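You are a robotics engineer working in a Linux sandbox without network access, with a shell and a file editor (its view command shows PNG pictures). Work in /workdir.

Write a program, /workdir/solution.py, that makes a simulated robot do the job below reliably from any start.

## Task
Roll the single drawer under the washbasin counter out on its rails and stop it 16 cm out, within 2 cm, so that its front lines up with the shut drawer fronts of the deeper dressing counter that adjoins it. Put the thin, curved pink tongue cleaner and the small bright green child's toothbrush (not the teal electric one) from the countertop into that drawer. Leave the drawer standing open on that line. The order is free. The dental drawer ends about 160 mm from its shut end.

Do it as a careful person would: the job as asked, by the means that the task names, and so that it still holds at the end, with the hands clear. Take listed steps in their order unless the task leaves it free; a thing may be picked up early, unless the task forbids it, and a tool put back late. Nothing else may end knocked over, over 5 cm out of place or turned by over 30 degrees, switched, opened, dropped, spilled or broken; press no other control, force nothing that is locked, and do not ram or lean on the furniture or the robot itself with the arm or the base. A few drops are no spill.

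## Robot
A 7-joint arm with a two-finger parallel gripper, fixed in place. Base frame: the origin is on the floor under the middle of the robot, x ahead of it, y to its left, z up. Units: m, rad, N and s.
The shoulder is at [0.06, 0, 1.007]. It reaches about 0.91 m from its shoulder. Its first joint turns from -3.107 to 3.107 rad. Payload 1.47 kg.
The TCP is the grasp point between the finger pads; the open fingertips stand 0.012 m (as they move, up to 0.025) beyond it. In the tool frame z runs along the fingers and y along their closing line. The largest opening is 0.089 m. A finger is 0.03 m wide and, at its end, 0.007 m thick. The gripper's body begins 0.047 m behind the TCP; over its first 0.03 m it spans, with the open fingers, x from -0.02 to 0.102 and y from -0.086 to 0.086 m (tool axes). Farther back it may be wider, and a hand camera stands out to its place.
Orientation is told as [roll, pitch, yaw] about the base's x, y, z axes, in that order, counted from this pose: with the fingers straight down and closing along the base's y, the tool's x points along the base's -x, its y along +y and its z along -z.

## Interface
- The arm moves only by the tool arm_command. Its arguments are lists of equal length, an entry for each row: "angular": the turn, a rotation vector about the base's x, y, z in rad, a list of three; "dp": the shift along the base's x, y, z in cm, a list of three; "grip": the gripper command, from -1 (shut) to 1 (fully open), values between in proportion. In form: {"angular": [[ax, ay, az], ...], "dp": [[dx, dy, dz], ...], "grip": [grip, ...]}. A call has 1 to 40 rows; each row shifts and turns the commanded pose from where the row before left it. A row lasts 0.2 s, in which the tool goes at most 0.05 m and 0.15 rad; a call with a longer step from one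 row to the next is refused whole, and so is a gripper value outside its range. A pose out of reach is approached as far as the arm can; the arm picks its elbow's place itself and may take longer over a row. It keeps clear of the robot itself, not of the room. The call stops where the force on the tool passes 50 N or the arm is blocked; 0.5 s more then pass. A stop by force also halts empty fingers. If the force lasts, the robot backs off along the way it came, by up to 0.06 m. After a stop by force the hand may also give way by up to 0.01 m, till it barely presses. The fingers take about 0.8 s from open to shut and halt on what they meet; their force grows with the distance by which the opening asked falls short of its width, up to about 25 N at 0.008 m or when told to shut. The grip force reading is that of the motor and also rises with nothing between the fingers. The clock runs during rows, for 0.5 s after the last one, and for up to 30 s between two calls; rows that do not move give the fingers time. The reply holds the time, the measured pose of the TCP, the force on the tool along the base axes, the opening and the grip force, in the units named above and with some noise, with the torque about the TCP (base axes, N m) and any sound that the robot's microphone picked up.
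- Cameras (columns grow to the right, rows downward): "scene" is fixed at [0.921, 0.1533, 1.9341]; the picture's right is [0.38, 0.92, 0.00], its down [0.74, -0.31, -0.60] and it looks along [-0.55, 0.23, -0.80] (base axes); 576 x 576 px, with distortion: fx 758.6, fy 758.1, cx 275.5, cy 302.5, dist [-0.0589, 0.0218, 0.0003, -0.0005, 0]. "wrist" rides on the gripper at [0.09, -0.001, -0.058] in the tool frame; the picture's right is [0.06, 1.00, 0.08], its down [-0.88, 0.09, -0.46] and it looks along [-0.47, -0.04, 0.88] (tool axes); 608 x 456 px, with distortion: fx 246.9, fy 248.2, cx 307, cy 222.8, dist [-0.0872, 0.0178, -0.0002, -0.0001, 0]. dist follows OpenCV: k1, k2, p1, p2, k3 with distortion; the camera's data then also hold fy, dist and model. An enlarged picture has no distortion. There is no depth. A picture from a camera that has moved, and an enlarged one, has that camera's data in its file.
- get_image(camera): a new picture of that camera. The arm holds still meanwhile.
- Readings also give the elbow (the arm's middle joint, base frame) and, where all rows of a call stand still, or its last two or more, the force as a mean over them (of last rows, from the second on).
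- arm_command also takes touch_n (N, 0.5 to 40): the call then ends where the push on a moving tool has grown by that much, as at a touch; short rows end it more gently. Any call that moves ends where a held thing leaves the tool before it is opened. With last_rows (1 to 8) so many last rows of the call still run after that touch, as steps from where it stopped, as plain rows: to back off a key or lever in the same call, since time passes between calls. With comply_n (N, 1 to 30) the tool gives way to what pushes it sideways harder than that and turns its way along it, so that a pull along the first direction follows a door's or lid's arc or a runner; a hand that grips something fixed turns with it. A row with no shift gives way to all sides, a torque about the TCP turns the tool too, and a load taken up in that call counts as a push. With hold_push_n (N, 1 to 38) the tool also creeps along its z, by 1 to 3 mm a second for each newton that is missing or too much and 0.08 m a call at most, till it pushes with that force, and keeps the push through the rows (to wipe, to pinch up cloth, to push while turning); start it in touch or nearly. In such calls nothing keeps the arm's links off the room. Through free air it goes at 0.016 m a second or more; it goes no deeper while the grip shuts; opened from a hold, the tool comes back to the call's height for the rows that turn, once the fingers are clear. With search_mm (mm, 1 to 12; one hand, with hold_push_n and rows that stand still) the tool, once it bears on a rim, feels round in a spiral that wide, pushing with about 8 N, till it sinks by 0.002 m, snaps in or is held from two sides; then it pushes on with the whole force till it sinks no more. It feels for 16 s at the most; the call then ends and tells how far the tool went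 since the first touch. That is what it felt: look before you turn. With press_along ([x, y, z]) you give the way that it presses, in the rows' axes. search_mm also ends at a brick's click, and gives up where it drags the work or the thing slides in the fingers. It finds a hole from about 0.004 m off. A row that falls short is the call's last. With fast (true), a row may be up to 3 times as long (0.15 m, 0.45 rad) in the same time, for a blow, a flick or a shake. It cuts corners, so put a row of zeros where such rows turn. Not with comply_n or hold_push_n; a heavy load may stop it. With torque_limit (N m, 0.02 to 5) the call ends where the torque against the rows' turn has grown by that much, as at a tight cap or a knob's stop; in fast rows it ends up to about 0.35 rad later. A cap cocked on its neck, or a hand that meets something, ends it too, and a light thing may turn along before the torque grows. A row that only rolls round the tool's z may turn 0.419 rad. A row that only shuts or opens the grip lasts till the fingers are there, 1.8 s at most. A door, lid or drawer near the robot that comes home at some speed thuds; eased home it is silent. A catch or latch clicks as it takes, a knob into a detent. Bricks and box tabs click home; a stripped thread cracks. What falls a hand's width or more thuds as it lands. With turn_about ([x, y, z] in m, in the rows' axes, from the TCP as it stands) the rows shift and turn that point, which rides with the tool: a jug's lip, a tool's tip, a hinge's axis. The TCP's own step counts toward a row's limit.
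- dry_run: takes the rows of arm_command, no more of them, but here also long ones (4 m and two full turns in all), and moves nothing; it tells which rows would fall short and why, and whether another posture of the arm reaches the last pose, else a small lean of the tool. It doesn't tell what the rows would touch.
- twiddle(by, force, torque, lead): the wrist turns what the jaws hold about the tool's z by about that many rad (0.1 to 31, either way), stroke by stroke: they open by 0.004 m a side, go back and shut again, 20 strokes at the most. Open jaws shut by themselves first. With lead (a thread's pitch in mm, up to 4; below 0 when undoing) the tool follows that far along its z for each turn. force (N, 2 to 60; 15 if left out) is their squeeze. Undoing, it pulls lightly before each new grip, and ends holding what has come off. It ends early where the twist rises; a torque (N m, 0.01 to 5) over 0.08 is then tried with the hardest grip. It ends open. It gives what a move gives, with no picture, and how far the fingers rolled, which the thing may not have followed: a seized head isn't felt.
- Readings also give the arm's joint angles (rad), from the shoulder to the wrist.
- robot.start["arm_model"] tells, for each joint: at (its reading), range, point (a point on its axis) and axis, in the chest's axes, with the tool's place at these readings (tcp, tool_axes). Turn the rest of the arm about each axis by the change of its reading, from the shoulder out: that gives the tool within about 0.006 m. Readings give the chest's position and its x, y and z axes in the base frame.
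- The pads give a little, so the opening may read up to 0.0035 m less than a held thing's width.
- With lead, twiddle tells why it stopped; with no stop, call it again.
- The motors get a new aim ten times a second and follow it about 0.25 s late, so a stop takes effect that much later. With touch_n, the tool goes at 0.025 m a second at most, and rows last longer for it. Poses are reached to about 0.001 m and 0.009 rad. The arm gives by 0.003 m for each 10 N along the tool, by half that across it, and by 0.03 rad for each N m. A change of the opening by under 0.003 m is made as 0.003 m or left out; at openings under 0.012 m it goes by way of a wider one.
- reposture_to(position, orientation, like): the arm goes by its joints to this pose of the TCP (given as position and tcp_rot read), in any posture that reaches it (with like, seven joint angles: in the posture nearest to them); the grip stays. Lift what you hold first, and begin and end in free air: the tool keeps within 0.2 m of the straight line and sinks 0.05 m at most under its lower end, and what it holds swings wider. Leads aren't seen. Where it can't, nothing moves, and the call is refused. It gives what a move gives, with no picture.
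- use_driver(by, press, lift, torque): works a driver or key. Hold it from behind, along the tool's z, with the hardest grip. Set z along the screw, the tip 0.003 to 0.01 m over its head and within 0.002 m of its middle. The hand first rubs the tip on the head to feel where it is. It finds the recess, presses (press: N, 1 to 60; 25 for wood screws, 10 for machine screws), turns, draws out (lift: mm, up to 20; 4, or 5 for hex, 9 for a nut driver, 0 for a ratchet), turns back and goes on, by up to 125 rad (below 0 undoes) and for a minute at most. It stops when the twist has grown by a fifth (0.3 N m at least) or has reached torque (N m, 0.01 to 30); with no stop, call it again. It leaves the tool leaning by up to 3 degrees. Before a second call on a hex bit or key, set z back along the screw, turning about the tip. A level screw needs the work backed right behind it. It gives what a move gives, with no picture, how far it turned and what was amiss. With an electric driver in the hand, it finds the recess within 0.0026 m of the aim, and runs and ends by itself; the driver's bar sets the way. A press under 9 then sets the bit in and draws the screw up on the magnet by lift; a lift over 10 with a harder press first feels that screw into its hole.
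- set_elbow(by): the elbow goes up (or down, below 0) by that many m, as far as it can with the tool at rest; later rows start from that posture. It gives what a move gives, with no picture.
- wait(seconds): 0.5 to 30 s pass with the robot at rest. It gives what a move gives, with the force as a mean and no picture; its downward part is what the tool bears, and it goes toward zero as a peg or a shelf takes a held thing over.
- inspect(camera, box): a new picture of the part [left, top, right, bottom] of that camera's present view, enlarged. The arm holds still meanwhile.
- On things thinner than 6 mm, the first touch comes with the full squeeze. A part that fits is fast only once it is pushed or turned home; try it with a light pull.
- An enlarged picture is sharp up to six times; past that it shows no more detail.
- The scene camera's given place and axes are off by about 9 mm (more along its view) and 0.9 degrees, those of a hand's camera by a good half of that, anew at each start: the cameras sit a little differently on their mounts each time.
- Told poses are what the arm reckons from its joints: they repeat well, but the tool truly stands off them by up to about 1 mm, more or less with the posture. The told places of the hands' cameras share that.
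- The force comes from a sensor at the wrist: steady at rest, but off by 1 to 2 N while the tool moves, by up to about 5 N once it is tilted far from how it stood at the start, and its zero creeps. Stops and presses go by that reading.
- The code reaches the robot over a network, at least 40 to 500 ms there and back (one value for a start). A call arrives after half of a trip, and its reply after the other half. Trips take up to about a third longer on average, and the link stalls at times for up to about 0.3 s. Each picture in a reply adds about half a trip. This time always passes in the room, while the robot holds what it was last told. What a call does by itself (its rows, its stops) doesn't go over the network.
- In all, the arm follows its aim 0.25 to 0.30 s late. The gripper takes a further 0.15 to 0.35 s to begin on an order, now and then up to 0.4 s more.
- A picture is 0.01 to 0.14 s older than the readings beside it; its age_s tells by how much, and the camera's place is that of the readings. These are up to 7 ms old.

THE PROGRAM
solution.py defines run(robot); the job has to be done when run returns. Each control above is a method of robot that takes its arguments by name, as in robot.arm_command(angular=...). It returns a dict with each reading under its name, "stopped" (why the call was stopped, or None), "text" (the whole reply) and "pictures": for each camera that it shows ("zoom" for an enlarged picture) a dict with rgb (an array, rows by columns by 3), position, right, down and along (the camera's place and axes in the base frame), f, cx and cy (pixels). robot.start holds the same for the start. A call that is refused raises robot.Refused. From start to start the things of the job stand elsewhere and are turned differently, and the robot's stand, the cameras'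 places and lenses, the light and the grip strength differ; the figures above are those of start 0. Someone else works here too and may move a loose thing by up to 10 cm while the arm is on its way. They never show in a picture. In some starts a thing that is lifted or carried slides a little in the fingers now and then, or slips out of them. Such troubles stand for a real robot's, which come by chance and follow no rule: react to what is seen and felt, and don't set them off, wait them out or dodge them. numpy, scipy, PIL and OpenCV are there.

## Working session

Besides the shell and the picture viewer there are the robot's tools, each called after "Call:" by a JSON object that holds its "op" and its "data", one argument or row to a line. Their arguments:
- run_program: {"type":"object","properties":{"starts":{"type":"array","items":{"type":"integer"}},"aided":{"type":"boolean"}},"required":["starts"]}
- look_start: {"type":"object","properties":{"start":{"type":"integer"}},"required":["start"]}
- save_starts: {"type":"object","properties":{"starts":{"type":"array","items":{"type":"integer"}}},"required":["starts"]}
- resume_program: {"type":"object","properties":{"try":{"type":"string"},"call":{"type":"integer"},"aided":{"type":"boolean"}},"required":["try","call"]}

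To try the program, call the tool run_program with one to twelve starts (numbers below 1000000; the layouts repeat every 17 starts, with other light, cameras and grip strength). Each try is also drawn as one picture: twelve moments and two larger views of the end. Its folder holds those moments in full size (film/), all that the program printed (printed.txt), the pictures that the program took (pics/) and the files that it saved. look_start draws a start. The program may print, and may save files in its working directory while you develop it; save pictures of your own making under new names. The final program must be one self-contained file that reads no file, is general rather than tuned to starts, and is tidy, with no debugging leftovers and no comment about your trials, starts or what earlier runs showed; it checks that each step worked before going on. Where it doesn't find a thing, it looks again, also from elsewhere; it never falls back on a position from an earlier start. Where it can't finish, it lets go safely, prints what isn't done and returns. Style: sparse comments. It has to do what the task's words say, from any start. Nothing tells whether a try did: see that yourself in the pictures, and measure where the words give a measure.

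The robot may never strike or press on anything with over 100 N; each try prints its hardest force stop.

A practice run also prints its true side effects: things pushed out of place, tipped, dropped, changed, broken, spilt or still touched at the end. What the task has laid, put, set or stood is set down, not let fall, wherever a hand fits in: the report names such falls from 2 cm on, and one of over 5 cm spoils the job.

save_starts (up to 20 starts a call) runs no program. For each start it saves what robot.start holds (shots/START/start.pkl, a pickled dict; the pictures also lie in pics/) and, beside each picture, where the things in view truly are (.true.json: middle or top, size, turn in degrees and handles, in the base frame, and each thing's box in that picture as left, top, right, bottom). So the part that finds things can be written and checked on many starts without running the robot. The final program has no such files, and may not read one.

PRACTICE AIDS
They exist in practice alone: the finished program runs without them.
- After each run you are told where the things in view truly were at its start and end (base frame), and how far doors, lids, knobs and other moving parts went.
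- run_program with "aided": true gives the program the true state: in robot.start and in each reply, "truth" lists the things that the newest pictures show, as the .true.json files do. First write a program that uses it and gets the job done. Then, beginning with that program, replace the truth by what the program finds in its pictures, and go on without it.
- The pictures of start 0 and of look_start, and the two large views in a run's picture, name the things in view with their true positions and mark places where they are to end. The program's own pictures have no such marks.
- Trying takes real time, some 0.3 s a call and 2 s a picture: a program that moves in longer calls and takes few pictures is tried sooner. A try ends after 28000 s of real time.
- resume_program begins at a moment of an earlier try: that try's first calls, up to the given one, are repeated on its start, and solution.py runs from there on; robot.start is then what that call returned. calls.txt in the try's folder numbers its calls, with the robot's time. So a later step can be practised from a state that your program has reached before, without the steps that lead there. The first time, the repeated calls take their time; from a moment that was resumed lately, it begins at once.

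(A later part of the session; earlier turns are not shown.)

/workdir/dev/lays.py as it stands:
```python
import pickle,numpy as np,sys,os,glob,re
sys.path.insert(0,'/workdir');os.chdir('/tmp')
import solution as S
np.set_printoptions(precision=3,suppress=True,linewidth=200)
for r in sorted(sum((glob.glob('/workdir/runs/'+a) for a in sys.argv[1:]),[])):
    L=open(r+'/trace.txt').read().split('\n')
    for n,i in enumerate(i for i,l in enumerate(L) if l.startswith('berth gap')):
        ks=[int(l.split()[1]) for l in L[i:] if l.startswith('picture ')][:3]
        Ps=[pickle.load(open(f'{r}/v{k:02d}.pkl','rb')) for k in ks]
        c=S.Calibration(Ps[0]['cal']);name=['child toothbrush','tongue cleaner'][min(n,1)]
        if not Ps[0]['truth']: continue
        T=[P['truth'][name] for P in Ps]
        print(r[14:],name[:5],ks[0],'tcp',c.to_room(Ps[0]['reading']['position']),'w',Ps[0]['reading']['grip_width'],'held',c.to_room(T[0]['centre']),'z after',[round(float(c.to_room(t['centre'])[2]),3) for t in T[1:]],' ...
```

Call:
{"op": "run_program", "data": {
  "starts": [37,50,47,43,38],
  "aided": true
}}

```text
start 37: the program ran to its end; ended at 247 s after 137 calls; force stops 0; side effects: none; picture: runs/026_start37/film.png
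truly, at the start (base frame, m): dental drawer middle [0.37, 0.638, 0.653], slid to 0.0 (shut 0.0, open 0.374); tongue cleaner middle [0.195, 0.62, 0.797], turned -110.0 degrees; child toothbrush middle [0.491, 0.713, 0.875], turned -140.0 degrees; sponge middle [0.479, 0.548, 0.808]
truly, at the end (base frame, m): dental drawer middle [0.358, 0.478, 0.653], slid to 0.1605 (shut 0.0, open 0.374); tongue cleaner middle [0.448, 0.451, 0.636], turned -17.0 degrees; child toothbrush middle [0.265, 0.421, 0.645], turned -4.0 degrees; sponge middle [0.479, 0.548, 0.808]; rinsing cup middle [0.318, 0.673, 0.842], turned 17.0 degrees; toothbrush middle [0.299, 0.434, 0.632], turned -7.0 degrees; toothbrush middle [0.333, 0.431, 0.632], turned -2.0 degrees; toothbrush middle [0.266, 0.436, 0.632], turned -6.0 degrees; toothpaste tube middle [0.379, 0.428, 0.637], turned -2.0 degrees; toothbrush middle [0.233, 0.439, 0.632], turned -7.0 degrees; whitening paste tube middle [0.428, 0.402, 0.637], turned -9.0 degrees; toothbrush middle [0.199, 0.441, 0.632], turned -6.0 degrees; toothbrush head middle [0.234, 0.767, 0.976], turned -4.0 degrees; denture cream tube middle [0.496, 0.398, 0.637], turned -4.0 degrees; electric toothbrush middle [0.234, 0.767, 0.865], turned -4.0 degrees; measuring jug middle [0.69, 0.569, 0.852], turned -174.0 degrees
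truly, parts that move: dental drawer slides from 0 (shut) to 374 (open) mm: 0 at the start, 0 to 175.2 on the way, 160.5 at the end; green hand soap pump slides from 0 (shut) to 13 (open) mm: -0 at the start, -0 to -0 on the way, -0 at the end; teal toothbrush button slides from 0 (shut) to 2 (open) mm: -0 at the start, -0 to -0 on the way, -0 at the end; narrow cupboard door turns from 0 (shut) to 105 (open) degrees: 0 at the start, 0 to 0 on the way, 0 at the end; facial steamer switch turns from -11 (shut) to 11 (open) degrees: -11 at the start, -11 to -11 on the way, -11 at the end; fourth floss lid turns from 0 (shut) to 120 (open) degrees: -0 at the start, -0 to -0 on the way, -0 at the end; fifth floss lid turns from 0 (shut) to 120 (open) degrees: -0 at the start, -0 to -0 on the way, -0 at the end; third floss lid turns from 0 (shut) to 120 (open) degrees: -0 at the start, -0 to -0 on the way, -0 at the end
Setback: the move ended early (stopped in row 4: the held thing left the tool; the commanded pose is now the measured one).
Done: both things lie in the drawer, which stands 16.1 cm out.

start 50: the program ran to its end; ended at 256 s after 179 calls; force stops 0; side effects: none; picture: runs/026_start50/film.png
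truly, at the start (base frame, m): dental drawer middle [0.359, 0.623, 0.651], slid to 0.0 (shut 0.0, open 0.374); tongue cleaner middle [0.225, 0.749, 0.797], turned 163.0 degrees; child toothbrush middle [0.493, 0.625, 0.874], turned -140.0 degrees; sponge middle [0.371, 0.482, 0.807]; rinsing cup middle [0.399, 0.655, 0.841], turned -54.0 degrees; toothbrush head middle [0.356, 0.81, 0.975], turned -50.0 degrees
truly, at the end (base frame, m): dental drawer middle [0.236, 0.519, 0.651], slid to 0.1608 (shut 0.0, open 0.374); tongue cleaner middle [0.27, 0.415, 0.637], turned -136.0 degrees; child toothbrush middle [0.113, 0.527, 0.643], turned -51.0 degrees; sponge middle [0.371, 0.482, 0.807]; toothpaste tube middle [0.215, 0.469, 0.637], turned -47.0 degrees; toothbrush middle [0.185, 0.504, 0.63], turned -47.0 degrees; toothbrush middle [0.163, 0.53, 0.63], turned -52.0 degrees; toothbrush middle [0.142, 0.555, 0.63], turned -51.0 degrees; whitening paste tube middle [0.252, 0.423, 0.636], turned -49.0 degrees; toothbrush middle [0.12, 0.581, 0.63], turned -52.0 degrees; toothbrush middle [0.098, 0.608, 0.63], turned -51.0 degrees; rinsing cup middle [0.399, 0.655, 0.841], turned -54.0 degrees; denture cream tube middle [0.276, 0.364, 0.636], turned -49.0 degrees; teal toothbrush button middle [0.345, 0.801, 0.907], slid to -0.0 (shut 0.0, open 0.002); toothbrush head middle [0.356, 0.81, 0.975], turned -50.0 degrees; electric toothbrush middle [0.356, 0.81, 0.864], turned -50.0 degrees
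truly, parts that move: dental drawer slides from 0 (shut) to 374 (open) mm: 0 at the start, 0 to 173.9 on the way, 160.8 at the end; teal toothbrush button slides from 0 (shut) to 2 (open) mm: -0 at the start, -0 to -0 on the way, -0 at the end; green hand soap pump slides from 0 (shut) to 13 (open) mm: -0 at the start, -0 to -0 on the way, -0 at the end; outlet reset button slides from 0 (shut) to 2 (open) mm: -0 at the start, -0 to -0 on the way, -0 at the end; narrow cupboard door turns from 0 (shut) to 105 (open) degrees: 0 at the start, 0 to 0 on the way, 0 at the end; facial steamer switch turns from -11 (shut) to 11 (open) degrees: -11 at the start, -11 to -11 on the way, -11 at the end; fourth floss lid turns from 0 (shut) to 120 (open) degrees: -0 at the start, -0 to -0 on the way, -0 at the end; fifth floss lid turns from 0 (shut) to 120 (open) degrees: -0 at the start, -0 to -0 on the way, -0 at the end
Done: both things lie in the drawer, which stands 16.1 cm out.

start 47: the program ran to its end; ended at 217 s after 120 calls; force stops 0; side effects: none; picture: runs/026_start47/film.png
truly, at the start (base frame, m): dental drawer middle [0.555, 0.514, 0.662], slid to 0.0 (shut 0.0, open 0.374); tongue cleaner middle [0.403, 0.619, 0.807], turned 172.0 degrees; child toothbrush middle [0.655, 0.342, 0.884], turned 37.0 degrees
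truly, at the end (base frame, m): dental drawer middle [0.449, 0.393, 0.662], slid to 0.1607 (shut 0.0, open 0.374); tongue cleaner middle [0.481, 0.29, 0.641], turned 110.0 degrees; child toothbrush middle [0.343, 0.392, 0.651], turned 48.0 degrees; sponge middle [0.588, 0.377, 0.817]; rinsing cup middle [0.528, 0.563, 0.845], turned -100.0 degrees; toothbrush middle [0.374, 0.394, 0.641], turned -44.0 degrees; toothpaste tube middle [0.435, 0.341, 0.646], turned -39.0 degrees; toothbrush middle [0.401, 0.371, 0.641], turned -39.0 degrees; toothbrush middle [0.351, 0.415, 0.641], turned -43.0 degrees; toothbrush middle [0.325, 0.437, 0.641], turned -43.0 degrees; whitening paste tube middle [0.479, 0.301, 0.646], turned -41.0 degrees; toothbrush middle [0.299, 0.459, 0.641], turned -43.0 degrees; denture cream tube middle [0.512, 0.246, 0.646], turned -40.0 degrees; toothbrush head middle [0.523, 0.699, 0.986], turned -41.0 degrees; electric toothbrush middle [0.523, 0.699, 0.874], turned -41.0 degrees
truly, parts that move: dental drawer slides from 0 (shut) to 374 (open) mm: 0 at the start, 0 to 173.5 on the way, 160.7 at the end; green hand soap pump slides from 0 (shut) to 13 (open) mm: -0 at the start, -0 to -0 on the way, -0 at the end; teal toothbrush button slides from 0 (shut) to 2 (open) mm: -0 at the start, -0 to -0 on the way, -0 at the end; outlet test button slides from 0 (shut) to 2 (open) mm: -0 at the start, -0 to -0 on the way, -0 at the end; outlet reset button slides from 0 (shut) to 2 (open) mm: -0 at the start, -0 to -0 on the way, -0 at the end; narrow cupboard door turns from 0 (shut) to 105 (open) degrees: 0 at the start, 0 to 0 on the way, 0 at the end; facial steamer switch turns from -11 (shut) to 11 (open) degrees: -11 at the start, -11 to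 -11 on the way, -11 at the end; right basin cupboard door turns from 0 (shut) to 105 (open) degrees: 0 at the start, 0 to 0 on the way, 0 at the end
Done: both things lie in the drawer, which stands 16.1 cm out.

start 43: the program ran to its end; ended at 259 s after 147 calls; force stops 0; side effects: none; picture: runs/026_start43/film.png
truly, at the start (base frame, m): dental drawer middle [0.364, 0.691, 0.67], slid to 0.0 (shut 0.0, open 0.374); tongue cleaner middle [0.181, 0.672, 0.815], turned -148.0 degrees; child toothbrush middle [0.403, 0.521, 0.892], turned 27.0 degrees
truly, at the end (base frame, m): dental drawer middle [0.362, 0.532, 0.67], slid to 0.1591 (shut 0.0, open 0.374); tongue cleaner middle [0.273, 0.463, 0.655], turned 126.0 degrees; child toothbrush middle [0.439, 0.489, 0.67], turned -100.0 degrees; sponge middle [0.478, 0.609, 0.825]; toothbrush middle [0.306, 0.484, 0.649], turned -3.0 degrees; toothbrush middle [0.34, 0.484, 0.649], turned 2.0 degrees; toothpaste tube middle [0.385, 0.484, 0.654], turned 1.0 degrees; toothbrush middle [0.273, 0.485, 0.649], turned -2.0 degrees; toothbrush middle [0.24, 0.487, 0.649], turned -3.0 degrees; toothbrush middle [0.206, 0.485, 0.649], turned -2.0 degrees; whitening paste tube middle [0.445, 0.486, 0.655], turned 0.0 degrees; denture cream tube middle [0.505, 0.461, 0.654], turned 0.0 degrees; rinsing cup middle [0.31, 0.79, 0.854], turned 48.0 degrees; teal toothbrush button middle [0.22, 0.798, 0.925], slid to -0.0 (shut 0.0, open 0.002); toothbrush head middle [0.22, 0.811, 0.994], turned -1.0 degrees; electric toothbrush middle [0.22, 0.811, 0.882], turned -1.0 degrees
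truly, parts that move: dental drawer slides from 0 (shut) to 374 (open) mm: 0 at the start, 0 to 176.8 on the way, 159.1 at the end; teal toothbrush button slides from 0 (shut) to 2 (open) mm: -0 at the start, -0 to -0 on the way, -0 at the end; green hand soap pump slides from 0 (shut) to 13 (open) mm: -0 at the start, -0 to -0 on the way, -0 at the end; outlet reset button slides from 0 (shut) to 2 (open) mm: -0 at the start, -0 to -0 on the way, -0 at the end; narrow cupboard door turns from 0 (shut) to 105 (open) degrees: 0 at the start, 0 to 0 on the way, 0 at the end; facial steamer switch turns from -11 (shut) to 11 (open) degrees: -11 at the start, -11 to -11 on the way, -11 at the end; fifth floss lid turns from 0 (shut) to 120 (open) degrees: -0 at the start, -0 to -0 on the way, -0 at the end; sixth floss lid turns from 0 (shut) to 120 (open) degrees: -0 at the start, -0 to -0 on the way, -0 at the end
Trying again: the arm finds no clear way.
Setback: the move ended early (stopped in row 1: the held thing left the tool; the commanded pose is now the measured one).
Done: both things lie in the drawer, which stands 16.0 cm out.

start 38: the program ran to its end; ended at 194 s after 116 calls; force stops 0; side effects: none; picture: runs/026_start38/film.png
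truly, at the start (base frame, m): dental drawer middle [0.325, 0.71, 0.665], slid to 0.0 (shut 0.0, open 0.374); tongue cleaner middle [0.143, 0.682, 0.81], turned -145.0 degrees; child toothbrush middle [0.281, 0.621, 0.887], turned -78.0 degrees
truly, at the end (base frame, m): dental drawer middle [0.331, 0.548, 0.665], slid to 0.1625 (shut 0.0, open 0.374); tongue cleaner middle [0.245, 0.475, 0.65], turned 128.0 degrees; child toothbrush middle [0.411, 0.487, 0.667], turned 105.0 degrees; sponge middle [0.443, 0.633, 0.82]; toothpaste tube middle [0.356, 0.5, 0.65], turned 4.0 degrees; toothbrush middle [0.311, 0.499, 0.644], turned 4.0 degrees; toothbrush middle [0.277, 0.498, 0.644], turned 0.0 degrees; toothbrush middle [0.244, 0.497, 0.644], turned 1.0 degrees; toothbrush middle [0.21, 0.496, 0.644], turned 0.0 degrees; whitening paste tube middle [0.416, 0.506, 0.65], turned 3.0 degrees; toothbrush middle [0.177, 0.494, 0.644], turned 1.0 degrees; denture cream tube middle [0.476, 0.483, 0.649], turned 2.0 degrees; rinsing cup middle [0.281, 0.801, 0.85], turned -30.0 degrees; toothbrush head middle [0.176, 0.823, 0.989], turned 2.0 degrees; electric toothbrush middle [0.176, 0.823, 0.877], turned 2.0 degrees; measuring jug middle [0.651, 0.677, 0.864], turned -168.0 degrees
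truly, parts that move: dental drawer slides from 0 (shut) to 374 (open) mm: 0 at the start, 0 to 177.3 on the way, 162.5 at the end; green hand soap pump slides from 0 (shut) to 13 (open) mm: -0 at the start, -0 to -0 on the way, -0 at the end; teal toothbrush button slides from 0 (shut) to 2 (open) mm: -0 at the start, -0 to -0 on the way, -0 at the end; facial steamer switch turns from -11 (shut) to 11 (open) degrees: -11 at the start, -11 to -11 on the way, -11 at the end; narrow cupboard door turns from 0 (shut) to 105 (open) degrees: 0 at the start, 0 to 0 on the way, 0 at the end; fifth floss lid turns from 0 (shut) to 120 (open) degrees: -0 at the start, -0 to -0 on the way, -0 at the end; sixth floss lid turns from 0 (shut) to 120 (open) degrees: -0 at the start, -0 to -0 on the way, -0 at the end; seventh floss lid turns from 0 (shut) to 120 (open) degrees: -0 at the start, -0 to -0 on the way, -0 at the end
Trying again: the arm finds no clear way.
Done: both things lie in the drawer, which stands 16.3 cm out.
```

```bash
cd /workdir && python dev/lays.py '026_*' | sort -k2,2; grep -h -B1 "SETBACK" runs/026_*/trace.txt | cut -c1-150; for s in 024_start209 025_start219; do echo $s; grep -n -i "left the tool\|stopped" runs/$s/calls.txt | cut -c1-160; done; python dev/final.py; grep -c "trace\|snap\|_side" solution.py; grep -n "_side\b" solution.py | head -3; cp solution.py my/final2.py
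```

```text
026_start37 child 14 tcp [-0.042 -0.05  -0.113] w 0.0071 held [-0.075 -0.047 -0.127] z after [-0.147, -0.147] fall mm 20
026_start38 child 15 tcp [ 0.038 -0.055 -0.117] w 0.008 held [ 0.074 -0.053 -0.124] z after [-0.137, -0.137] fall mm 13
026_start43 child 15 tcp [ 0.038 -0.056 -0.103] w 0.0073 held [ 0.075 -0.056 -0.114] z after [-0.133, -0.133] fall mm 19
026_start47 child 15 tcp [-0.04  -0.049 -0.132] w 0.008 held [-0.073 -0.048 -0.142] z after [-0.149, -0.149] fall mm 7
026_start50 child 15 tcp [-0.039 -0.061 -0.113] w 0.0066 held [-0.075 -0.062 -0.125] z after [-0.147, -0.147] fall mm 22
026_start37 tongu 29 tcp [ 0.089 -0.053 -0.122] w 0.0044 held [ 0.09  -0.039 -0.143] z after [-0.156, -0.156] fall mm 13
026_start38 tongu 24 tcp [-0.104 -0.061 -0.133] w 0.0045 held [-0.088 -0.049 -0.15 ] z after [-0.154, -0.154] fall mm 4
026_start43 tongu 31 tcp [-0.105 -0.063 -0.133] w 0.0043 held [-0.09  -0.051 -0.151] z after [-0.154, -0.154] fall mm 3
026_start47 tongu 24 tcp [ 0.105 -0.061 -0.117] w 0.0044 held [ 0.091 -0.072 -0.136] z after [-0.138, -0.138] fall mm 2
026_start50 tongu 24 tcp [ 0.077 -0.051 -0.118] w 0.0046 held [ 0.091 -0.037 -0.138] z after [-0.148, -0.153] fall mm 15
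move t=157 [-0.152  0.159  0.05 ] off 0.3 q [ 0.8   0.81  0.74  1.44 -0.58  1.12 -0.41] F [-0. -0. -0.] 0.0 stopped in row 4: the held thing left the 
SETBACK the move ended early (stopped in row 4: the held thing left the tool; the commanded pose is now the measured one)
--
move t=169 [-0.168  0.164  0.051] off 432.6 q [ 1.11  0.88  0.44  1.12 -0.36  1.21 -0.3 ] F [ 0.  0. -0.] 0.0 stopped in row 1: the held thing left th
SETBACK the move ended early (stopped in row 1: the held thing left the tool; the commanded pose is now the measured one)
024_start209
025_start219
1370 lines; longest 120
used once: ['numpy', 'run']
5
63:def tool_axes(along, camera_side):
65:    x = unit(camera_side - z * (z @ camera_side))
1097:        self.out, self.out_measured, self.free_side = 0.0, False, -1
```

Call:
{"op": "run_program", "data": {
  "starts": [5100,5101,5102,5103,5104,5105,5106,5107,5108]
}}

```text
start 5100: the program ran to its end; ended at 206 s after 105 calls; force stops 0; side effects: none; picture: runs/027_start5100/film.png
truly, at the start (base frame, m): dental drawer middle [0.383, 0.651, 0.659], slid to 0.0 (shut 0.0, open 0.374); tongue cleaner middle [0.199, 0.633, 0.804], turned -148.0 degrees; child toothbrush middle [0.3, 0.644, 0.881], turned 64.0 degrees; sponge middle [0.497, 0.567, 0.814]
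truly, at the end (base frame, m): dental drawer middle [0.38, 0.49, 0.659], slid to 0.1609 (shut 0.0, open 0.374); tongue cleaner middle [0.47, 0.458, 0.634], turned 128.0 degrees; child toothbrush middle [0.302, 0.43, 0.65], turned 178.0 degrees; sponge middle [0.497, 0.567, 0.814]; toothbrush middle [0.322, 0.44, 0.638], turned -4.0 degrees; toothpaste tube middle [0.402, 0.441, 0.645], turned 1.0 degrees; toothbrush middle [0.357, 0.442, 0.638], turned 1.0 degrees; toothbrush middle [0.291, 0.443, 0.638], turned -3.0 degrees; toothbrush middle [0.257, 0.444, 0.638], turned -3.0 degrees; rinsing cup middle [0.32, 0.733, 0.844], turned -43.0 degrees; whitening paste tube middle [0.461, 0.438, 0.645], turned -2.0 degrees; toothbrush middle [0.223, 0.444, 0.638], turned -3.0 degrees; denture cream tube middle [0.523, 0.418, 0.643], turned 0.0 degrees; toothbrush head middle [0.24, 0.772, 0.983], turned -1.0 degrees; electric toothbrush middle [0.24, 0.772, 0.871], turned -1.0 degrees; measuring jug middle [0.706, 0.6, 0.858], turned -171.0 degrees
truly, parts that move: dental drawer slides from 0 (shut) to 374 (open) mm: 0 at the start, 0 to 177.3 on the way, 160.9 at the end; green hand soap pump slides from 0 (shut) to 13 (open) mm: -0 at the start, -0 to -0 on the way, -0 at the end; teal toothbrush button slides from 0 (shut) to 2 (open) mm: -0 at the start, -0 to -0 on the way, -0 at the end; outlet test button slides from 0 (shut) to 2 (open) mm: -0 at the start, -0 to -0 on the way, -0 at the end; outlet reset button slides from 0 (shut) to 2 (open) mm: -0 at the start, -0 to -0 on the way, -0 at the end; narrow cupboard door turns from 0 (shut) to 105 (open) degrees: 0 at the start, 0 to 0 on the way, 0 at the end; basin cold tap turns from 0 (shut) to 120 (open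) degrees: 0 at the start, 0 to 0 on the way, 0 at the end; right basin cupboard door turns from 0 (shut) to 105 (open) degrees: 0 at the start, 0 to 0 on the way, 0 at the end
Done: both things lie in the drawer, which stands 16.1 cm out.

start 5101: the program ran to its end; ended at 280 s after 122 calls; force stops 0; side effects: none; picture: runs/027_start5101/film.png
truly, at the start (base frame, m): dental drawer middle [0.596, 0.361, 0.658], slid to 0.0 (shut 0.0, open 0.374); tongue cleaner middle [0.452, 0.476, 0.803], turned 168.0 degrees; child toothbrush middle [0.72, 0.409, 0.88], turned -53.0 degrees; sponge middle [0.619, 0.222, 0.813]; rinsing cup middle [0.617, 0.394, 0.842], turned -77.0 degrees; measuring jug middle [0.792, 0.098, 0.857], turned 145.0 degrees
truly, at the end (base frame, m): dental drawer middle [0.482, 0.248, 0.658], slid to 0.1604 (shut 0.0, open 0.374); tongue cleaner middle [0.514, 0.147, 0.635], turned 100.0 degrees; child toothbrush middle [0.377, 0.254, 0.646], turned -136.0 degrees; sponge middle [0.619, 0.222, 0.813]; toothpaste tube middle [0.464, 0.198, 0.642], turned -44.0 degrees; whitening paste tube middle [0.505, 0.154, 0.641], turned -45.0 degrees; toothbrush middle [0.432, 0.23, 0.637], turned -43.0 degrees; denture cream tube middle [0.532, 0.096, 0.642], turned -45.0 degrees; toothbrush middle [0.406, 0.254, 0.637], turned -48.0 degrees; rinsing cup middle [0.617, 0.394, 0.842], turned -77.0 degrees; toothbrush middle [0.385, 0.277, 0.637], turned -47.0 degrees; toothbrush middle [0.361, 0.301, 0.637], turned -48.0 degrees; toothbrush middle [0.338, 0.325, 0.637], turned -47.0 degrees; measuring jug middle [0.792, 0.098, 0.857], turned 145.0 degrees; teal toothbrush button middle [0.568, 0.538, 0.913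], slid to -0.0 (shut 0.0, open 0.002); toothbrush head middle [0.578, 0.547, 0.981], turned -45.0 degrees
truly, parts that move: dental drawer slides from 0 (shut) to 374 (open) mm: 0 at the start, 0 to 174.1 on the way, 160.4 at the end; teal toothbrush button slides from 0 (shut) to 2 (open) mm: -0 at the start, -0 to -0 on the way, -0 at the end; green hand soap pump slides from 0 (shut) to 13 (open) mm: -0 at the start, -0 to -0 on the way, -0 at the end; narrow cupboard door turns from 0 (shut) to 105 (open) degrees: 0 at the start, 0 to 0 on the way, 0 at the end; cotton drawer slides from 0 (shut) to 425 (open) mm: 0 at the start, 0 to 0 on the way, 0 at the end; facial steamer switch turns from -11 (shut) to 11 (open) degrees: -11 at the start, -11 to -11 on the way, -11 at the end; right basin cupboard door turns from 0 (shut) to 105 (open) degrees: 0 at the start, 0 to 0 on the way, 0 at the end; fourth floss lid turns from 0 (shut) to 120 (open) degrees: -0 at the start, -0 to -0 on the way, -0 at the end
Done: both things lie in the drawer, which stands 16.1 cm out.

start 5102: the program ran to its end; ended at 233 s after 125 calls; force stops 0; side effects: none; picture: runs/027_start5102/film.png
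truly, at the start (base frame, m): dental drawer middle [0.729, 0.112, 0.652], slid to 0.0 (shut 0.0, open 0.374); tongue cleaner middle [0.594, 0.238, 0.797], turned 163.0 degrees; child toothbrush middle [0.822, 0.041, 0.874], turned 174.0 degrees; basin cold tap middle [0.577, 0.604, 0.838], turned to 0.0 degrees (shut 0.0, open 120.0); drain lift rod middle [0.53, 0.674, 0.867], slid to -0.0 (shut 0.0, open 0.022); toothbrush head middle [0.726, 0.299, 0.975], turned -50.0 degrees; green hand soap pump middle [0.73, 0.499, 0.981], slid to -0.0 (shut 0.0, open 0.013); teal toothbrush button middle [0.715, 0.29, 0.907], slid to -0.0 (shut 0.0, open 0.002); basin hot tap middle [0.465, 0.737, 0.838], turned to 0.0 degrees (shut 0.0, open 120.0); pop-up stopper middle [0.45, 0.583, 0.682], slid to 0.0 (shut 0.0, open 0.008); electric toothbrush middle [0.726, 0.299, 0.864], turned -50.0 degrees; hand soap pump bottle middle [0.741, 0.506, 0.874], turned -60.0 degrees
truly, at the end (base frame, m): dental drawer middle [0.606, 0.009, 0.652], slid to 0.1604 (shut 0.0, open 0.374); tongue cleaner middle [0.652, -0.066, 0.633], turned 43.0 degrees; dental drawer inside top [0.652, 0.048, 0.622], turned -50.0 degrees; child toothbrush middle [0.502, 0.023, 0.64], turned -134.0 degrees; sponge middle [0.74, -0.029, 0.807]; toothbrush middle [0.555, -0.006, 0.631], turned -48.0 degrees; toothpaste tube middle [0.584, -0.041, 0.637], turned -48.0 degrees; toothbrush middle [0.533, 0.02, 0.631], turned -52.0 degrees; toothbrush middle [0.512, 0.045, 0.631], turned -52.0 degrees; rinsing cup middle [0.738, 0.219, 0.842], turned -9.0 degrees; toothbrush middle [0.49, 0.071, 0.631], turned -52.0 degrees; whitening paste tube middle [0.62, -0.082, 0.637], turned -52.0 degrees;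 dental floss box middle [0.614, 0.107, 0.639], turned -47.0 degrees; dental floss box middle [0.661, 0.051, 0.639], turned -46.0 degrees; toothbrush middle [0.468, 0.097, 0.631], turned -51.0 degrees; dental floss box middle [0.708, -0.005, 0.639], turned -54.0 degrees
truly, parts that move: dental drawer slides from 0 (shut) to 374 (open) mm: 0 at the start, 0 to 174.6 on the way, 160.4 at the end; basin cold tap turns from 0 (shut) to 120 (open) degrees: 0 at the start, 0 to 0 on the way, 0 at the end; drain lift rod slides from 0 (shut) to 22 (open) mm: -0 at the start, -0 to -0 on the way, -0 at the end; green hand soap pump slides from 0 (shut) to 13 (open) mm: -0 at the start, -0 to -0 on the way, -0 at the end; teal toothbrush button slides from 0 (shut) to 2 (open) mm: -0 at the start, -0 to -0 on the way, -0 at the end; basin hot tap turns from 0 (shut) to 120 (open) degrees: 0 at the start, 0 to 0 on the way, 0 at the end; pop-up stopper slides from 0 (shut) to 8 (open) mm: 0 at the start, 0 to 0 on the way, 0 at the end; outlet test button slides from 0 (shut) to 2 (open) mm: -0 at the start, -0 to -0 on the way, -0 at the end
Setback: the move ended early (stopped in row 7: the held thing left the tool; the commanded pose is now the measured one).
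Done: both things lie in the drawer, which stands 16.1 cm out.

start 5103: the program ran to its end; ended at 219 s after 113 calls; force stops 0; side effects: none; picture: runs/027_start5103/film.png
truly, at the start (base frame, m): dental drawer middle [0.37, 0.638, 0.653], slid to 0.0 (shut 0.0, open 0.374); tongue cleaner middle [0.195, 0.62, 0.797], turned -110.0 degrees; child toothbrush middle [0.491, 0.713, 0.875], turned -140.0 degrees; sponge middle [0.479, 0.548, 0.808]; rinsing cup middle [0.318, 0.673, 0.842], turned 17.0 degrees; toothbrush head middle [0.234, 0.767, 0.976], turned -4.0 degrees
truly, at the end (base frame, m): dental drawer middle [0.358, 0.478, 0.653], slid to 0.1599 (shut 0.0, open 0.374); tongue cleaner middle [0.44, 0.428, 0.628], turned 132.0 degrees; child toothbrush middle [0.276, 0.424, 0.641], turned 82.0 degrees; sponge middle [0.479, 0.548, 0.808]; whitening paste tube middle [0.428, 0.403, 0.637], turned -9.0 degrees; toothpaste tube middle [0.378, 0.428, 0.637], turned -3.0 degrees; toothbrush middle [0.333, 0.432, 0.632], turned -2.0 degrees; denture cream tube middle [0.496, 0.398, 0.637], turned -4.0 degrees; toothbrush middle [0.299, 0.434, 0.632], turned -7.0 degrees; rinsing cup middle [0.318, 0.673, 0.842], turned 17.0 degrees; toothbrush middle [0.266, 0.437, 0.632], turned -6.0 degrees; toothbrush middle [0.233, 0.439, 0.632], turned -7.0 degrees; toothbrush middle [0.199, 0.442, 0.632], turned -6.0 degrees; measuring jug middle [0.69, 0.569, 0.852], turned -174.0 degrees; toothbrush head middle [0.234, 0.767, 0.976], turned -4.0 degrees; electric toothbrush middle [0.234, 0.767, 0.865], turned -4.0 degrees
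truly, parts that move: dental drawer slides from 0 (shut) to 374 (open) mm: 0 at the start, 0 to 174.8 on the way, 159.9 at the end; green hand soap pump slides from 0 (shut) to 13 (open) mm: -0 at the start, -0 to -0 on the way, -0 at the end; outlet test button slides from 0 (shut) to 2 (open) mm: -0 at the start, -0 to -0 on the way, -0 at the end; outlet reset button slides from 0 (shut) to 2 (open) mm: -0 at the start, -0 to -0 on the way, -0 at the end; teal toothbrush button slides from 0 (shut) to 2 (open) mm: -0 at the start, -0 to -0 on the way, -0 at the end; narrow cupboard door turns from 0 (shut) to 105 (open) degrees: 0 at the start, 0 to 0 on the way, 0 at the end; facial steamer switch turns from -11 (shut) to 11 (open) degrees: -11 at the start, -11 to -11 on the way, -11 at the end; right basin cupboard door turns from 0 (shut) to 105 (open) degrees: 0 at the start, 0 to 0 on the way, 0 at the end
Done: both things lie in the drawer, which stands 16.1 cm out.

start 5104: the program ran to its end; ended at 245 s after 120 calls; force stops 0; side effects: none; picture: runs/027_start5104/film.png
truly, at the start (base frame, m): dental drawer middle [0.325, 0.71, 0.665], slid to 0.0 (shut 0.0, open 0.374); tongue cleaner middle [0.143, 0.682, 0.81], turned -145.0 degrees; child toothbrush middle [0.281, 0.621, 0.887], turned -78.0 degrees; sponge middle [0.443, 0.633, 0.82]; toothbrush head middle [0.176, 0.823, 0.989], turned 2.0 degrees
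truly, at the end (base frame, m): dental drawer middle [0.331, 0.549, 0.665], slid to 0.1617 (shut 0.0, open 0.374); tongue cleaner middle [0.424, 0.529, 0.64], turned 128.0 degrees; child toothbrush middle [0.256, 0.473, 0.656], turned 2.0 degrees; sponge middle [0.443, 0.633, 0.82]; toothpaste tube middle [0.356, 0.501, 0.65], turned 4.0 degrees; toothbrush middle [0.311, 0.5, 0.644], turned 4.0 degrees; toothbrush middle [0.276, 0.498, 0.644], turned 0.0 degrees; toothbrush middle [0.244, 0.497, 0.644], turned 0.0 degrees; toothbrush middle [0.21, 0.496, 0.644], turned 0.0 degrees; whitening paste tube middle [0.415, 0.501, 0.65], turned 2.0 degrees; toothbrush middle [0.177, 0.495, 0.644], turned 1.0 degrees; denture cream tube middle [0.477, 0.485, 0.649], turned 3.0 degrees; rinsing cup middle [0.281, 0.801, 0.85], turned -30.0 degrees; teal toothbrush button middle [0.176, 0.81, 0.92], slid to -0.0 (shut 0.0, open 0.002); toothbrush head middle [0.176, 0.823, 0.989], turned 2.0 degrees; electric toothbrush middle [0.176, 0.823, 0.877], turned 2.0 degrees
truly, parts that move: dental drawer slides from 0 (shut) to 374 (open) mm: 0 at the start, 0 to 175.7 on the way, 161.7 at the end; teal toothbrush button slides from 0 (shut) to 2 (open) mm: -0 at the start, -0 to -0 on the way, -0 at the end; green hand soap pump slides from 0 (shut) to 13 (open) mm: -0 at the start, -0 to -0 on the way, -0 at the end; facial steamer switch turns from -11 (shut) to 11 (open) degrees: -11 at the start, -11 to -11 on the way, -11 at the end; narrow cupboard door turns from 0 (shut) to 105 (open) degrees: 0 at the start, 0 to 0 on the way, 0 at the end; right basin cupboard door turns from 0 (shut) to 105 (open) degrees: 0 at the start, 0 to 0 on the way, 0 at the end; cotton drawer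 slides from 0 (shut) to 425 (open) mm: 0 at the start, 0 to 0 on the way, 0 at the end; hair care drawer slides from 0 (shut) to 425 (open) mm: 0 at the start, 0 to 0 on the way, 0 at the end
Done: both things lie in the drawer, which stands 16.2 cm out.

start 5105: the program ran to its end; ended at 253 s after 122 calls; force stops 0; side effects: none; picture: runs/027_start5105/film.png
truly, at the start (base frame, m): dental drawer middle [0.032, -0.654, 0.665], slid to 0.0 (shut 0.0, open 0.374); tongue cleaner middle [0.214, -0.623, 0.811], turned 36.0 degrees; child toothbrush middle [0.072, -0.801, 0.887], turned -86.0 degrees; toothbrush head middle [0.183, -0.765, 0.989], turned -177.0 degrees; rinsing cup middle [0.099, -0.709, 0.852], turned 160.0 degrees; electric toothbrush middle [0.183, -0.765, 0.877], turned -177.0 degrees
truly, at the end (base frame, m): dental drawer middle [0.023, -0.494, 0.665], slid to 0.1599 (shut 0.0, open 0.374); tongue cleaner middle [-0.073, -0.447, 0.644], turned -32.0 degrees; child toothbrush middle [0.098, -0.419, 0.656], turned 8.0 degrees; sponge middle [-0.087, -0.579, 0.821]; toothpaste tube middle [-0.002, -0.447, 0.65], turned -175.0 degrees; whitening paste tube middle [-0.063, -0.45, 0.65], turned -176.0 degrees; denture cream tube middle [-0.124, -0.43, 0.65], turned -177.0 degrees; toothbrush middle [0.043, -0.445, 0.644], turned -175.0 degrees; toothbrush middle [0.077, -0.443, 0.644], turned -179.0 degrees; toothbrush middle [0.109, -0.441, 0.644], turned -179.0 degrees; rinsing cup middle [0.099, -0.709, 0.852], turned 160.0 degrees; toothbrush middle [0.143, -0.439, 0.644], turned -179.0 degrees; measuring jug middle [-0.294, -0.626, 0.865], turned 13.0 degrees; toothbrush middle [0.176, -0.438,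 0.644], turned -178.0 degrees; toothbrush head middle [0.183, -0.765, 0.989], turned -177.0 degrees; electric toothbrush middle [0.183, -0.765, 0.877], turned -177.0 degrees
truly, parts that move: dental drawer slides from 0 (shut) to 374 (open) mm: 0 at the start, 0 to 173.7 on the way, 159.9 at the end; teal toothbrush button slides from 0 (shut) to 2 (open) mm: -0 at the start, -0 to -0 on the way, -0 at the end; green hand soap pump slides from 0 (shut) to 13 (open) mm: -0 at the start, -0 to -0 on the way, -0 at the end; outlet test button slides from 0 (shut) to 2 (open) mm: -0 at the start, -0 to -0 on the way, -0 at the end; outlet reset button slides from 0 (shut) to 2 (open) mm: -0 at the start, -0 to -0 on the way, -0 at the end; narrow cupboard door turns from 0 (shut) to 105 (open) degrees: 0 at the start, 0 to 0 on the way, 0 at the end; cotton drawer slides from 0 (shut) to 425 (open) mm: 0 at the start, 0 to 0 on the way, 0 at the end; right basin cupboard door turns from 0 (shut) to 105 (open) degrees: 0 at the start, 0 to 0 on the way, 0 at the end
Done: both things lie in the drawer, which stands 16.0 cm out.

start 5106: the program ran to its end; ended at 231 s after 102 calls; force stops 0; side effects: none; picture: runs/027_start5106/film.png
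truly, at the start (base frame, m): dental drawer middle [0.768, 0.192, 0.669], slid to 0.0 (shut 0.0, open 0.374); tongue cleaner middle [0.636, 0.321, 0.814], turned 162.0 degrees; child toothbrush middle [0.616, 0.13, 0.891], turned -64.0 degrees
truly, at the end (base frame, m): dental drawer middle [0.644, 0.092, 0.669], slid to 0.1594 (shut 0.0, open 0.374); tongue cleaner middle [0.664, -0.012, 0.647], turned 91.0 degrees; child toothbrush middle [0.532, 0.103, 0.657], turned -134.0 degrees; sponge middle [0.777, 0.052, 0.824]; toothpaste tube middle [0.621, 0.043, 0.654], turned -49.0 degrees; toothbrush middle [0.593, 0.078, 0.647], turned -49.0 degrees; toothbrush middle [0.571, 0.105, 0.647], turned -53.0 degrees; toothbrush middle [0.551, 0.13, 0.647], turned -53.0 degrees; toothbrush middle [0.529, 0.156, 0.647], turned -53.0 degrees; whitening paste tube middle [0.658, -0.004, 0.653], turned -50.0 degrees; toothbrush middle [0.508, 0.182, 0.647], turned -52.0 degrees; rinsing cup middle [0.794, 0.299, 0.859], turned -10.0 degrees; teal toothbrush button middle [0.757, 0.371, 0.924], slid to -0.0 (shut 0.0, open 0.002); denture cream tube middle [0.681, -0.064, 0.653], turned -50.0 degrees; toothbrush head middle [0.768, 0.38, 0.992], turned -51.0 degrees; electric toothbrush middle [0.768, 0.38, 0.881], turned -51.0 degrees
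truly, parts that move: dental drawer slides from 0 (shut) to 374 (open) mm: 0 at the start, 0 to 175.8 on the way, 159.4 at the end; teal toothbrush button slides from 0 (shut) to 2 (open) mm: -0 at the start, -0 to -0 on the way, -0 at the end; facial steamer switch turns from -11 (shut) to 11 (open) degrees: -11 at the start, -11 to -11 on the way, -11 at the end; green hand soap pump slides from 0 (shut) to 13 (open) mm: -0 at the start, -0 to -0 on the way, -0 at the end; narrow cupboard door turns from 0 (shut) to 105 (open) degrees: 0 at the start, 0 to 0 on the way, 0 at the end; right basin cupboard door turns from 0 (shut) to 105 (open) degrees: 0 at the start, 0 to 0 on the way, 0 at the end; fourth floss lid turns from 0 (shut) to 120 (open) degrees: -0 at the start, -0 to -0 on the way, -0 at the end; fifth floss lid turns from 0 (shut) to 120 (open) degrees: -0 at the start, -0 to -0 on the way, -0 at the end
Done: both things lie in the drawer, which stands 16.0 cm out.

start 5107: the program ran to its end; ended at 223 s after 103 calls; force stops 0; side effects: none; picture: runs/027_start5107/film.png
truly, at the start (base frame, m): dental drawer middle [0.454, 0.598, 0.659], slid to 0.0 (shut 0.0, open 0.374); tongue cleaner middle [0.27, 0.597, 0.805], turned -153.0 degrees; child toothbrush middle [0.49, 0.692, 0.882], turned 134.0 degrees; sponge middle [0.56, 0.504, 0.815]; rinsing cup middle [0.375, 0.615, 0.844], turned 43.0 degrees; toothbrush head middle [0.323, 0.731, 0.983], turned -6.0 degrees; electric toothbrush middle [0.323, 0.731, 0.872], turned -6.0 degrees
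truly, at the end (base frame, m): dental drawer middle [0.436, 0.438, 0.659], slid to 0.161 (shut 0.0, open 0.374); tongue cleaner middle [0.519, 0.362, 0.653], turned -97.0 degrees; child toothbrush middle [0.35, 0.377, 0.648], turned 90.0 degrees; sponge middle [0.56, 0.504, 0.815]; rinsing cup middle [0.375, 0.615, 0.844], turned 43.0 degrees; toothpaste tube middle [0.454, 0.387, 0.645], turned -5.0 degrees; toothbrush middle [0.375, 0.396, 0.638], turned -9.0 degrees; toothbrush middle [0.409, 0.392, 0.638], turned -4.0 degrees; toothbrush middle [0.343, 0.399, 0.638], turned -8.0 degrees; toothbrush middle [0.31, 0.403, 0.638], turned -9.0 degrees; whitening paste tube middle [0.515, 0.384, 0.645], turned -6.0 degrees; toothbrush middle [0.276, 0.407, 0.638], turned -8.0 degrees; denture cream tube middle [0.572, 0.353, 0.644], turned -6.0 degrees; toothbrush head middle [0.323, 0.731, 0.983], turned -6.0 degrees; electric toothbrush middle [0.323, 0.731, 0.872], turned -6.0 degrees; measuring jug middle [0.772, 0.517, 0.859], turned -176.0 degrees
truly, parts that move: dental drawer slides from 0 (shut) to 374 (open) mm: 0 at the start, 0 to 175 on the way, 161 at the end; green hand soap pump slides from 0 (shut) to 13 (open) mm: -0 at the start, -0 to -0 on the way, -0 at the end; teal toothbrush button slides from 0 (shut) to 2 (open) mm: -0 at the start, -0 to -0 on the way, -0 at the end; facial steamer switch turns from -11 (shut) to 11 (open) degrees: -11 at the start, -11 to -11 on the way, -11 at the end; narrow cupboard door turns from 0 (shut) to 105 (open) degrees: 0 at the start, 0 to 0 on the way, 0 at the end; right basin cupboard door turns from 0 (shut) to 105 (open) degrees: 0 at the start, 0 to 0 on the way, 0 at the end; fourth floss lid turns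 from 0 (shut) to 120 (open) degrees: -0 at the start, -0 to -0 on the way, -0 at the end; fifth floss lid turns from 0 (shut) to 120 (open) degrees: -0 at the start, -0 to -0 on the way, -0 at the end
Done: both things lie in the drawer, which stands 16.1 cm out.

start 5108: the program ran to its end; ended at 188 s after 106 calls; force stops 0; side effects: none; picture: runs/027_start5108/film.png
truly, at the start (base frame, m): dental drawer middle [0.417, 0.684, 0.665], slid to 0.0 (shut 0.0, open 0.374); tongue cleaner middle [0.233, 0.667, 0.811], turned -149.0 degrees; child toothbrush middle [0.417, 0.596, 0.888], turned -19.0 degrees; rinsing cup middle [0.332, 0.726, 0.854], turned 56.0 degrees; toothbrush head middle [0.275, 0.806, 0.989], turned -1.0 degrees; teal toothbrush button middle [0.274, 0.792, 0.921], slid to -0.0 (shut 0.0, open 0.002); electric toothbrush middle [0.275, 0.806, 0.878], turned -1.0 degrees; sponge middle [0.53, 0.599, 0.821]
truly, at the end (base frame, m): dental drawer middle [0.413, 0.523, 0.665], slid to 0.1607 (shut 0.0, open 0.374); tongue cleaner middle [0.505, 0.47, 0.643], turned 142.0 degrees; child toothbrush middle [0.332, 0.462, 0.657], turned 176.0 degrees; sponge middle [0.53, 0.599, 0.821]; rinsing cup middle [0.332, 0.726, 0.854], turned 56.0 degrees; toothbrush middle [0.355, 0.476, 0.644], turned -4.0 degrees; toothbrush middle [0.39, 0.475, 0.644], turned 1.0 degrees; toothpaste tube middle [0.435, 0.474, 0.649], turned 0.0 degrees; toothbrush middle [0.323, 0.477, 0.644], turned -3.0 degrees; toothbrush middle [0.289, 0.478, 0.644], turned -4.0 degrees; toothbrush middle [0.255, 0.478, 0.644], turned -3.0 degrees; whitening paste tube middle [0.494, 0.472, 0.649], turned -2.0 degrees; denture cream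 tube middle [0.555, 0.45, 0.65], turned -1.0 degrees; teal toothbrush button middle [0.274, 0.792, 0.921], slid to -0.0 (shut 0.0, open 0.002); toothbrush head middle [0.275, 0.806, 0.989], turned -1.0 degrees; electric toothbrush middle [0.275, 0.806, 0.878], turned -1.0 degrees
truly, parts that move: dental drawer slides from 0 (shut) to 374 (open) mm: 0 at the start, 0 to 175.5 on the way, 160.7 at the end; teal toothbrush button slides from 0 (shut) to 2 (open) mm: -0 at the start, -0 to -0 on the way, -0 at the end; green hand soap pump slides from 0 (shut) to 13 (open) mm: -0 at the start, -0 to -0 on the way, -0 at the end; facial steamer switch turns from -11 (shut) to 11 (open) degrees: -11 at the start, -11 to -11 on the way, -11 at the end; narrow cupboard door turns from 0 (shut) to 105 (open) degrees: 0 at the start, 0 to 0 on the way, 0 at the end; right basin cupboard door turns from 0 (shut) to 105 (open) degrees: 0 at the start, 0 to 0 on the way, 0 at the end; fourth floss lid turns from 0 (shut) to 120 (open) degrees: -0 at the start, -0 to -0 on the way, -0 at the end; fifth floss lid turns from 0 (shut) to 120 (open) degrees: -0 at the start, -0 to -0 on the way, -0 at the end
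Done: both things lie in the drawer, which stands 16.1 cm out.
```

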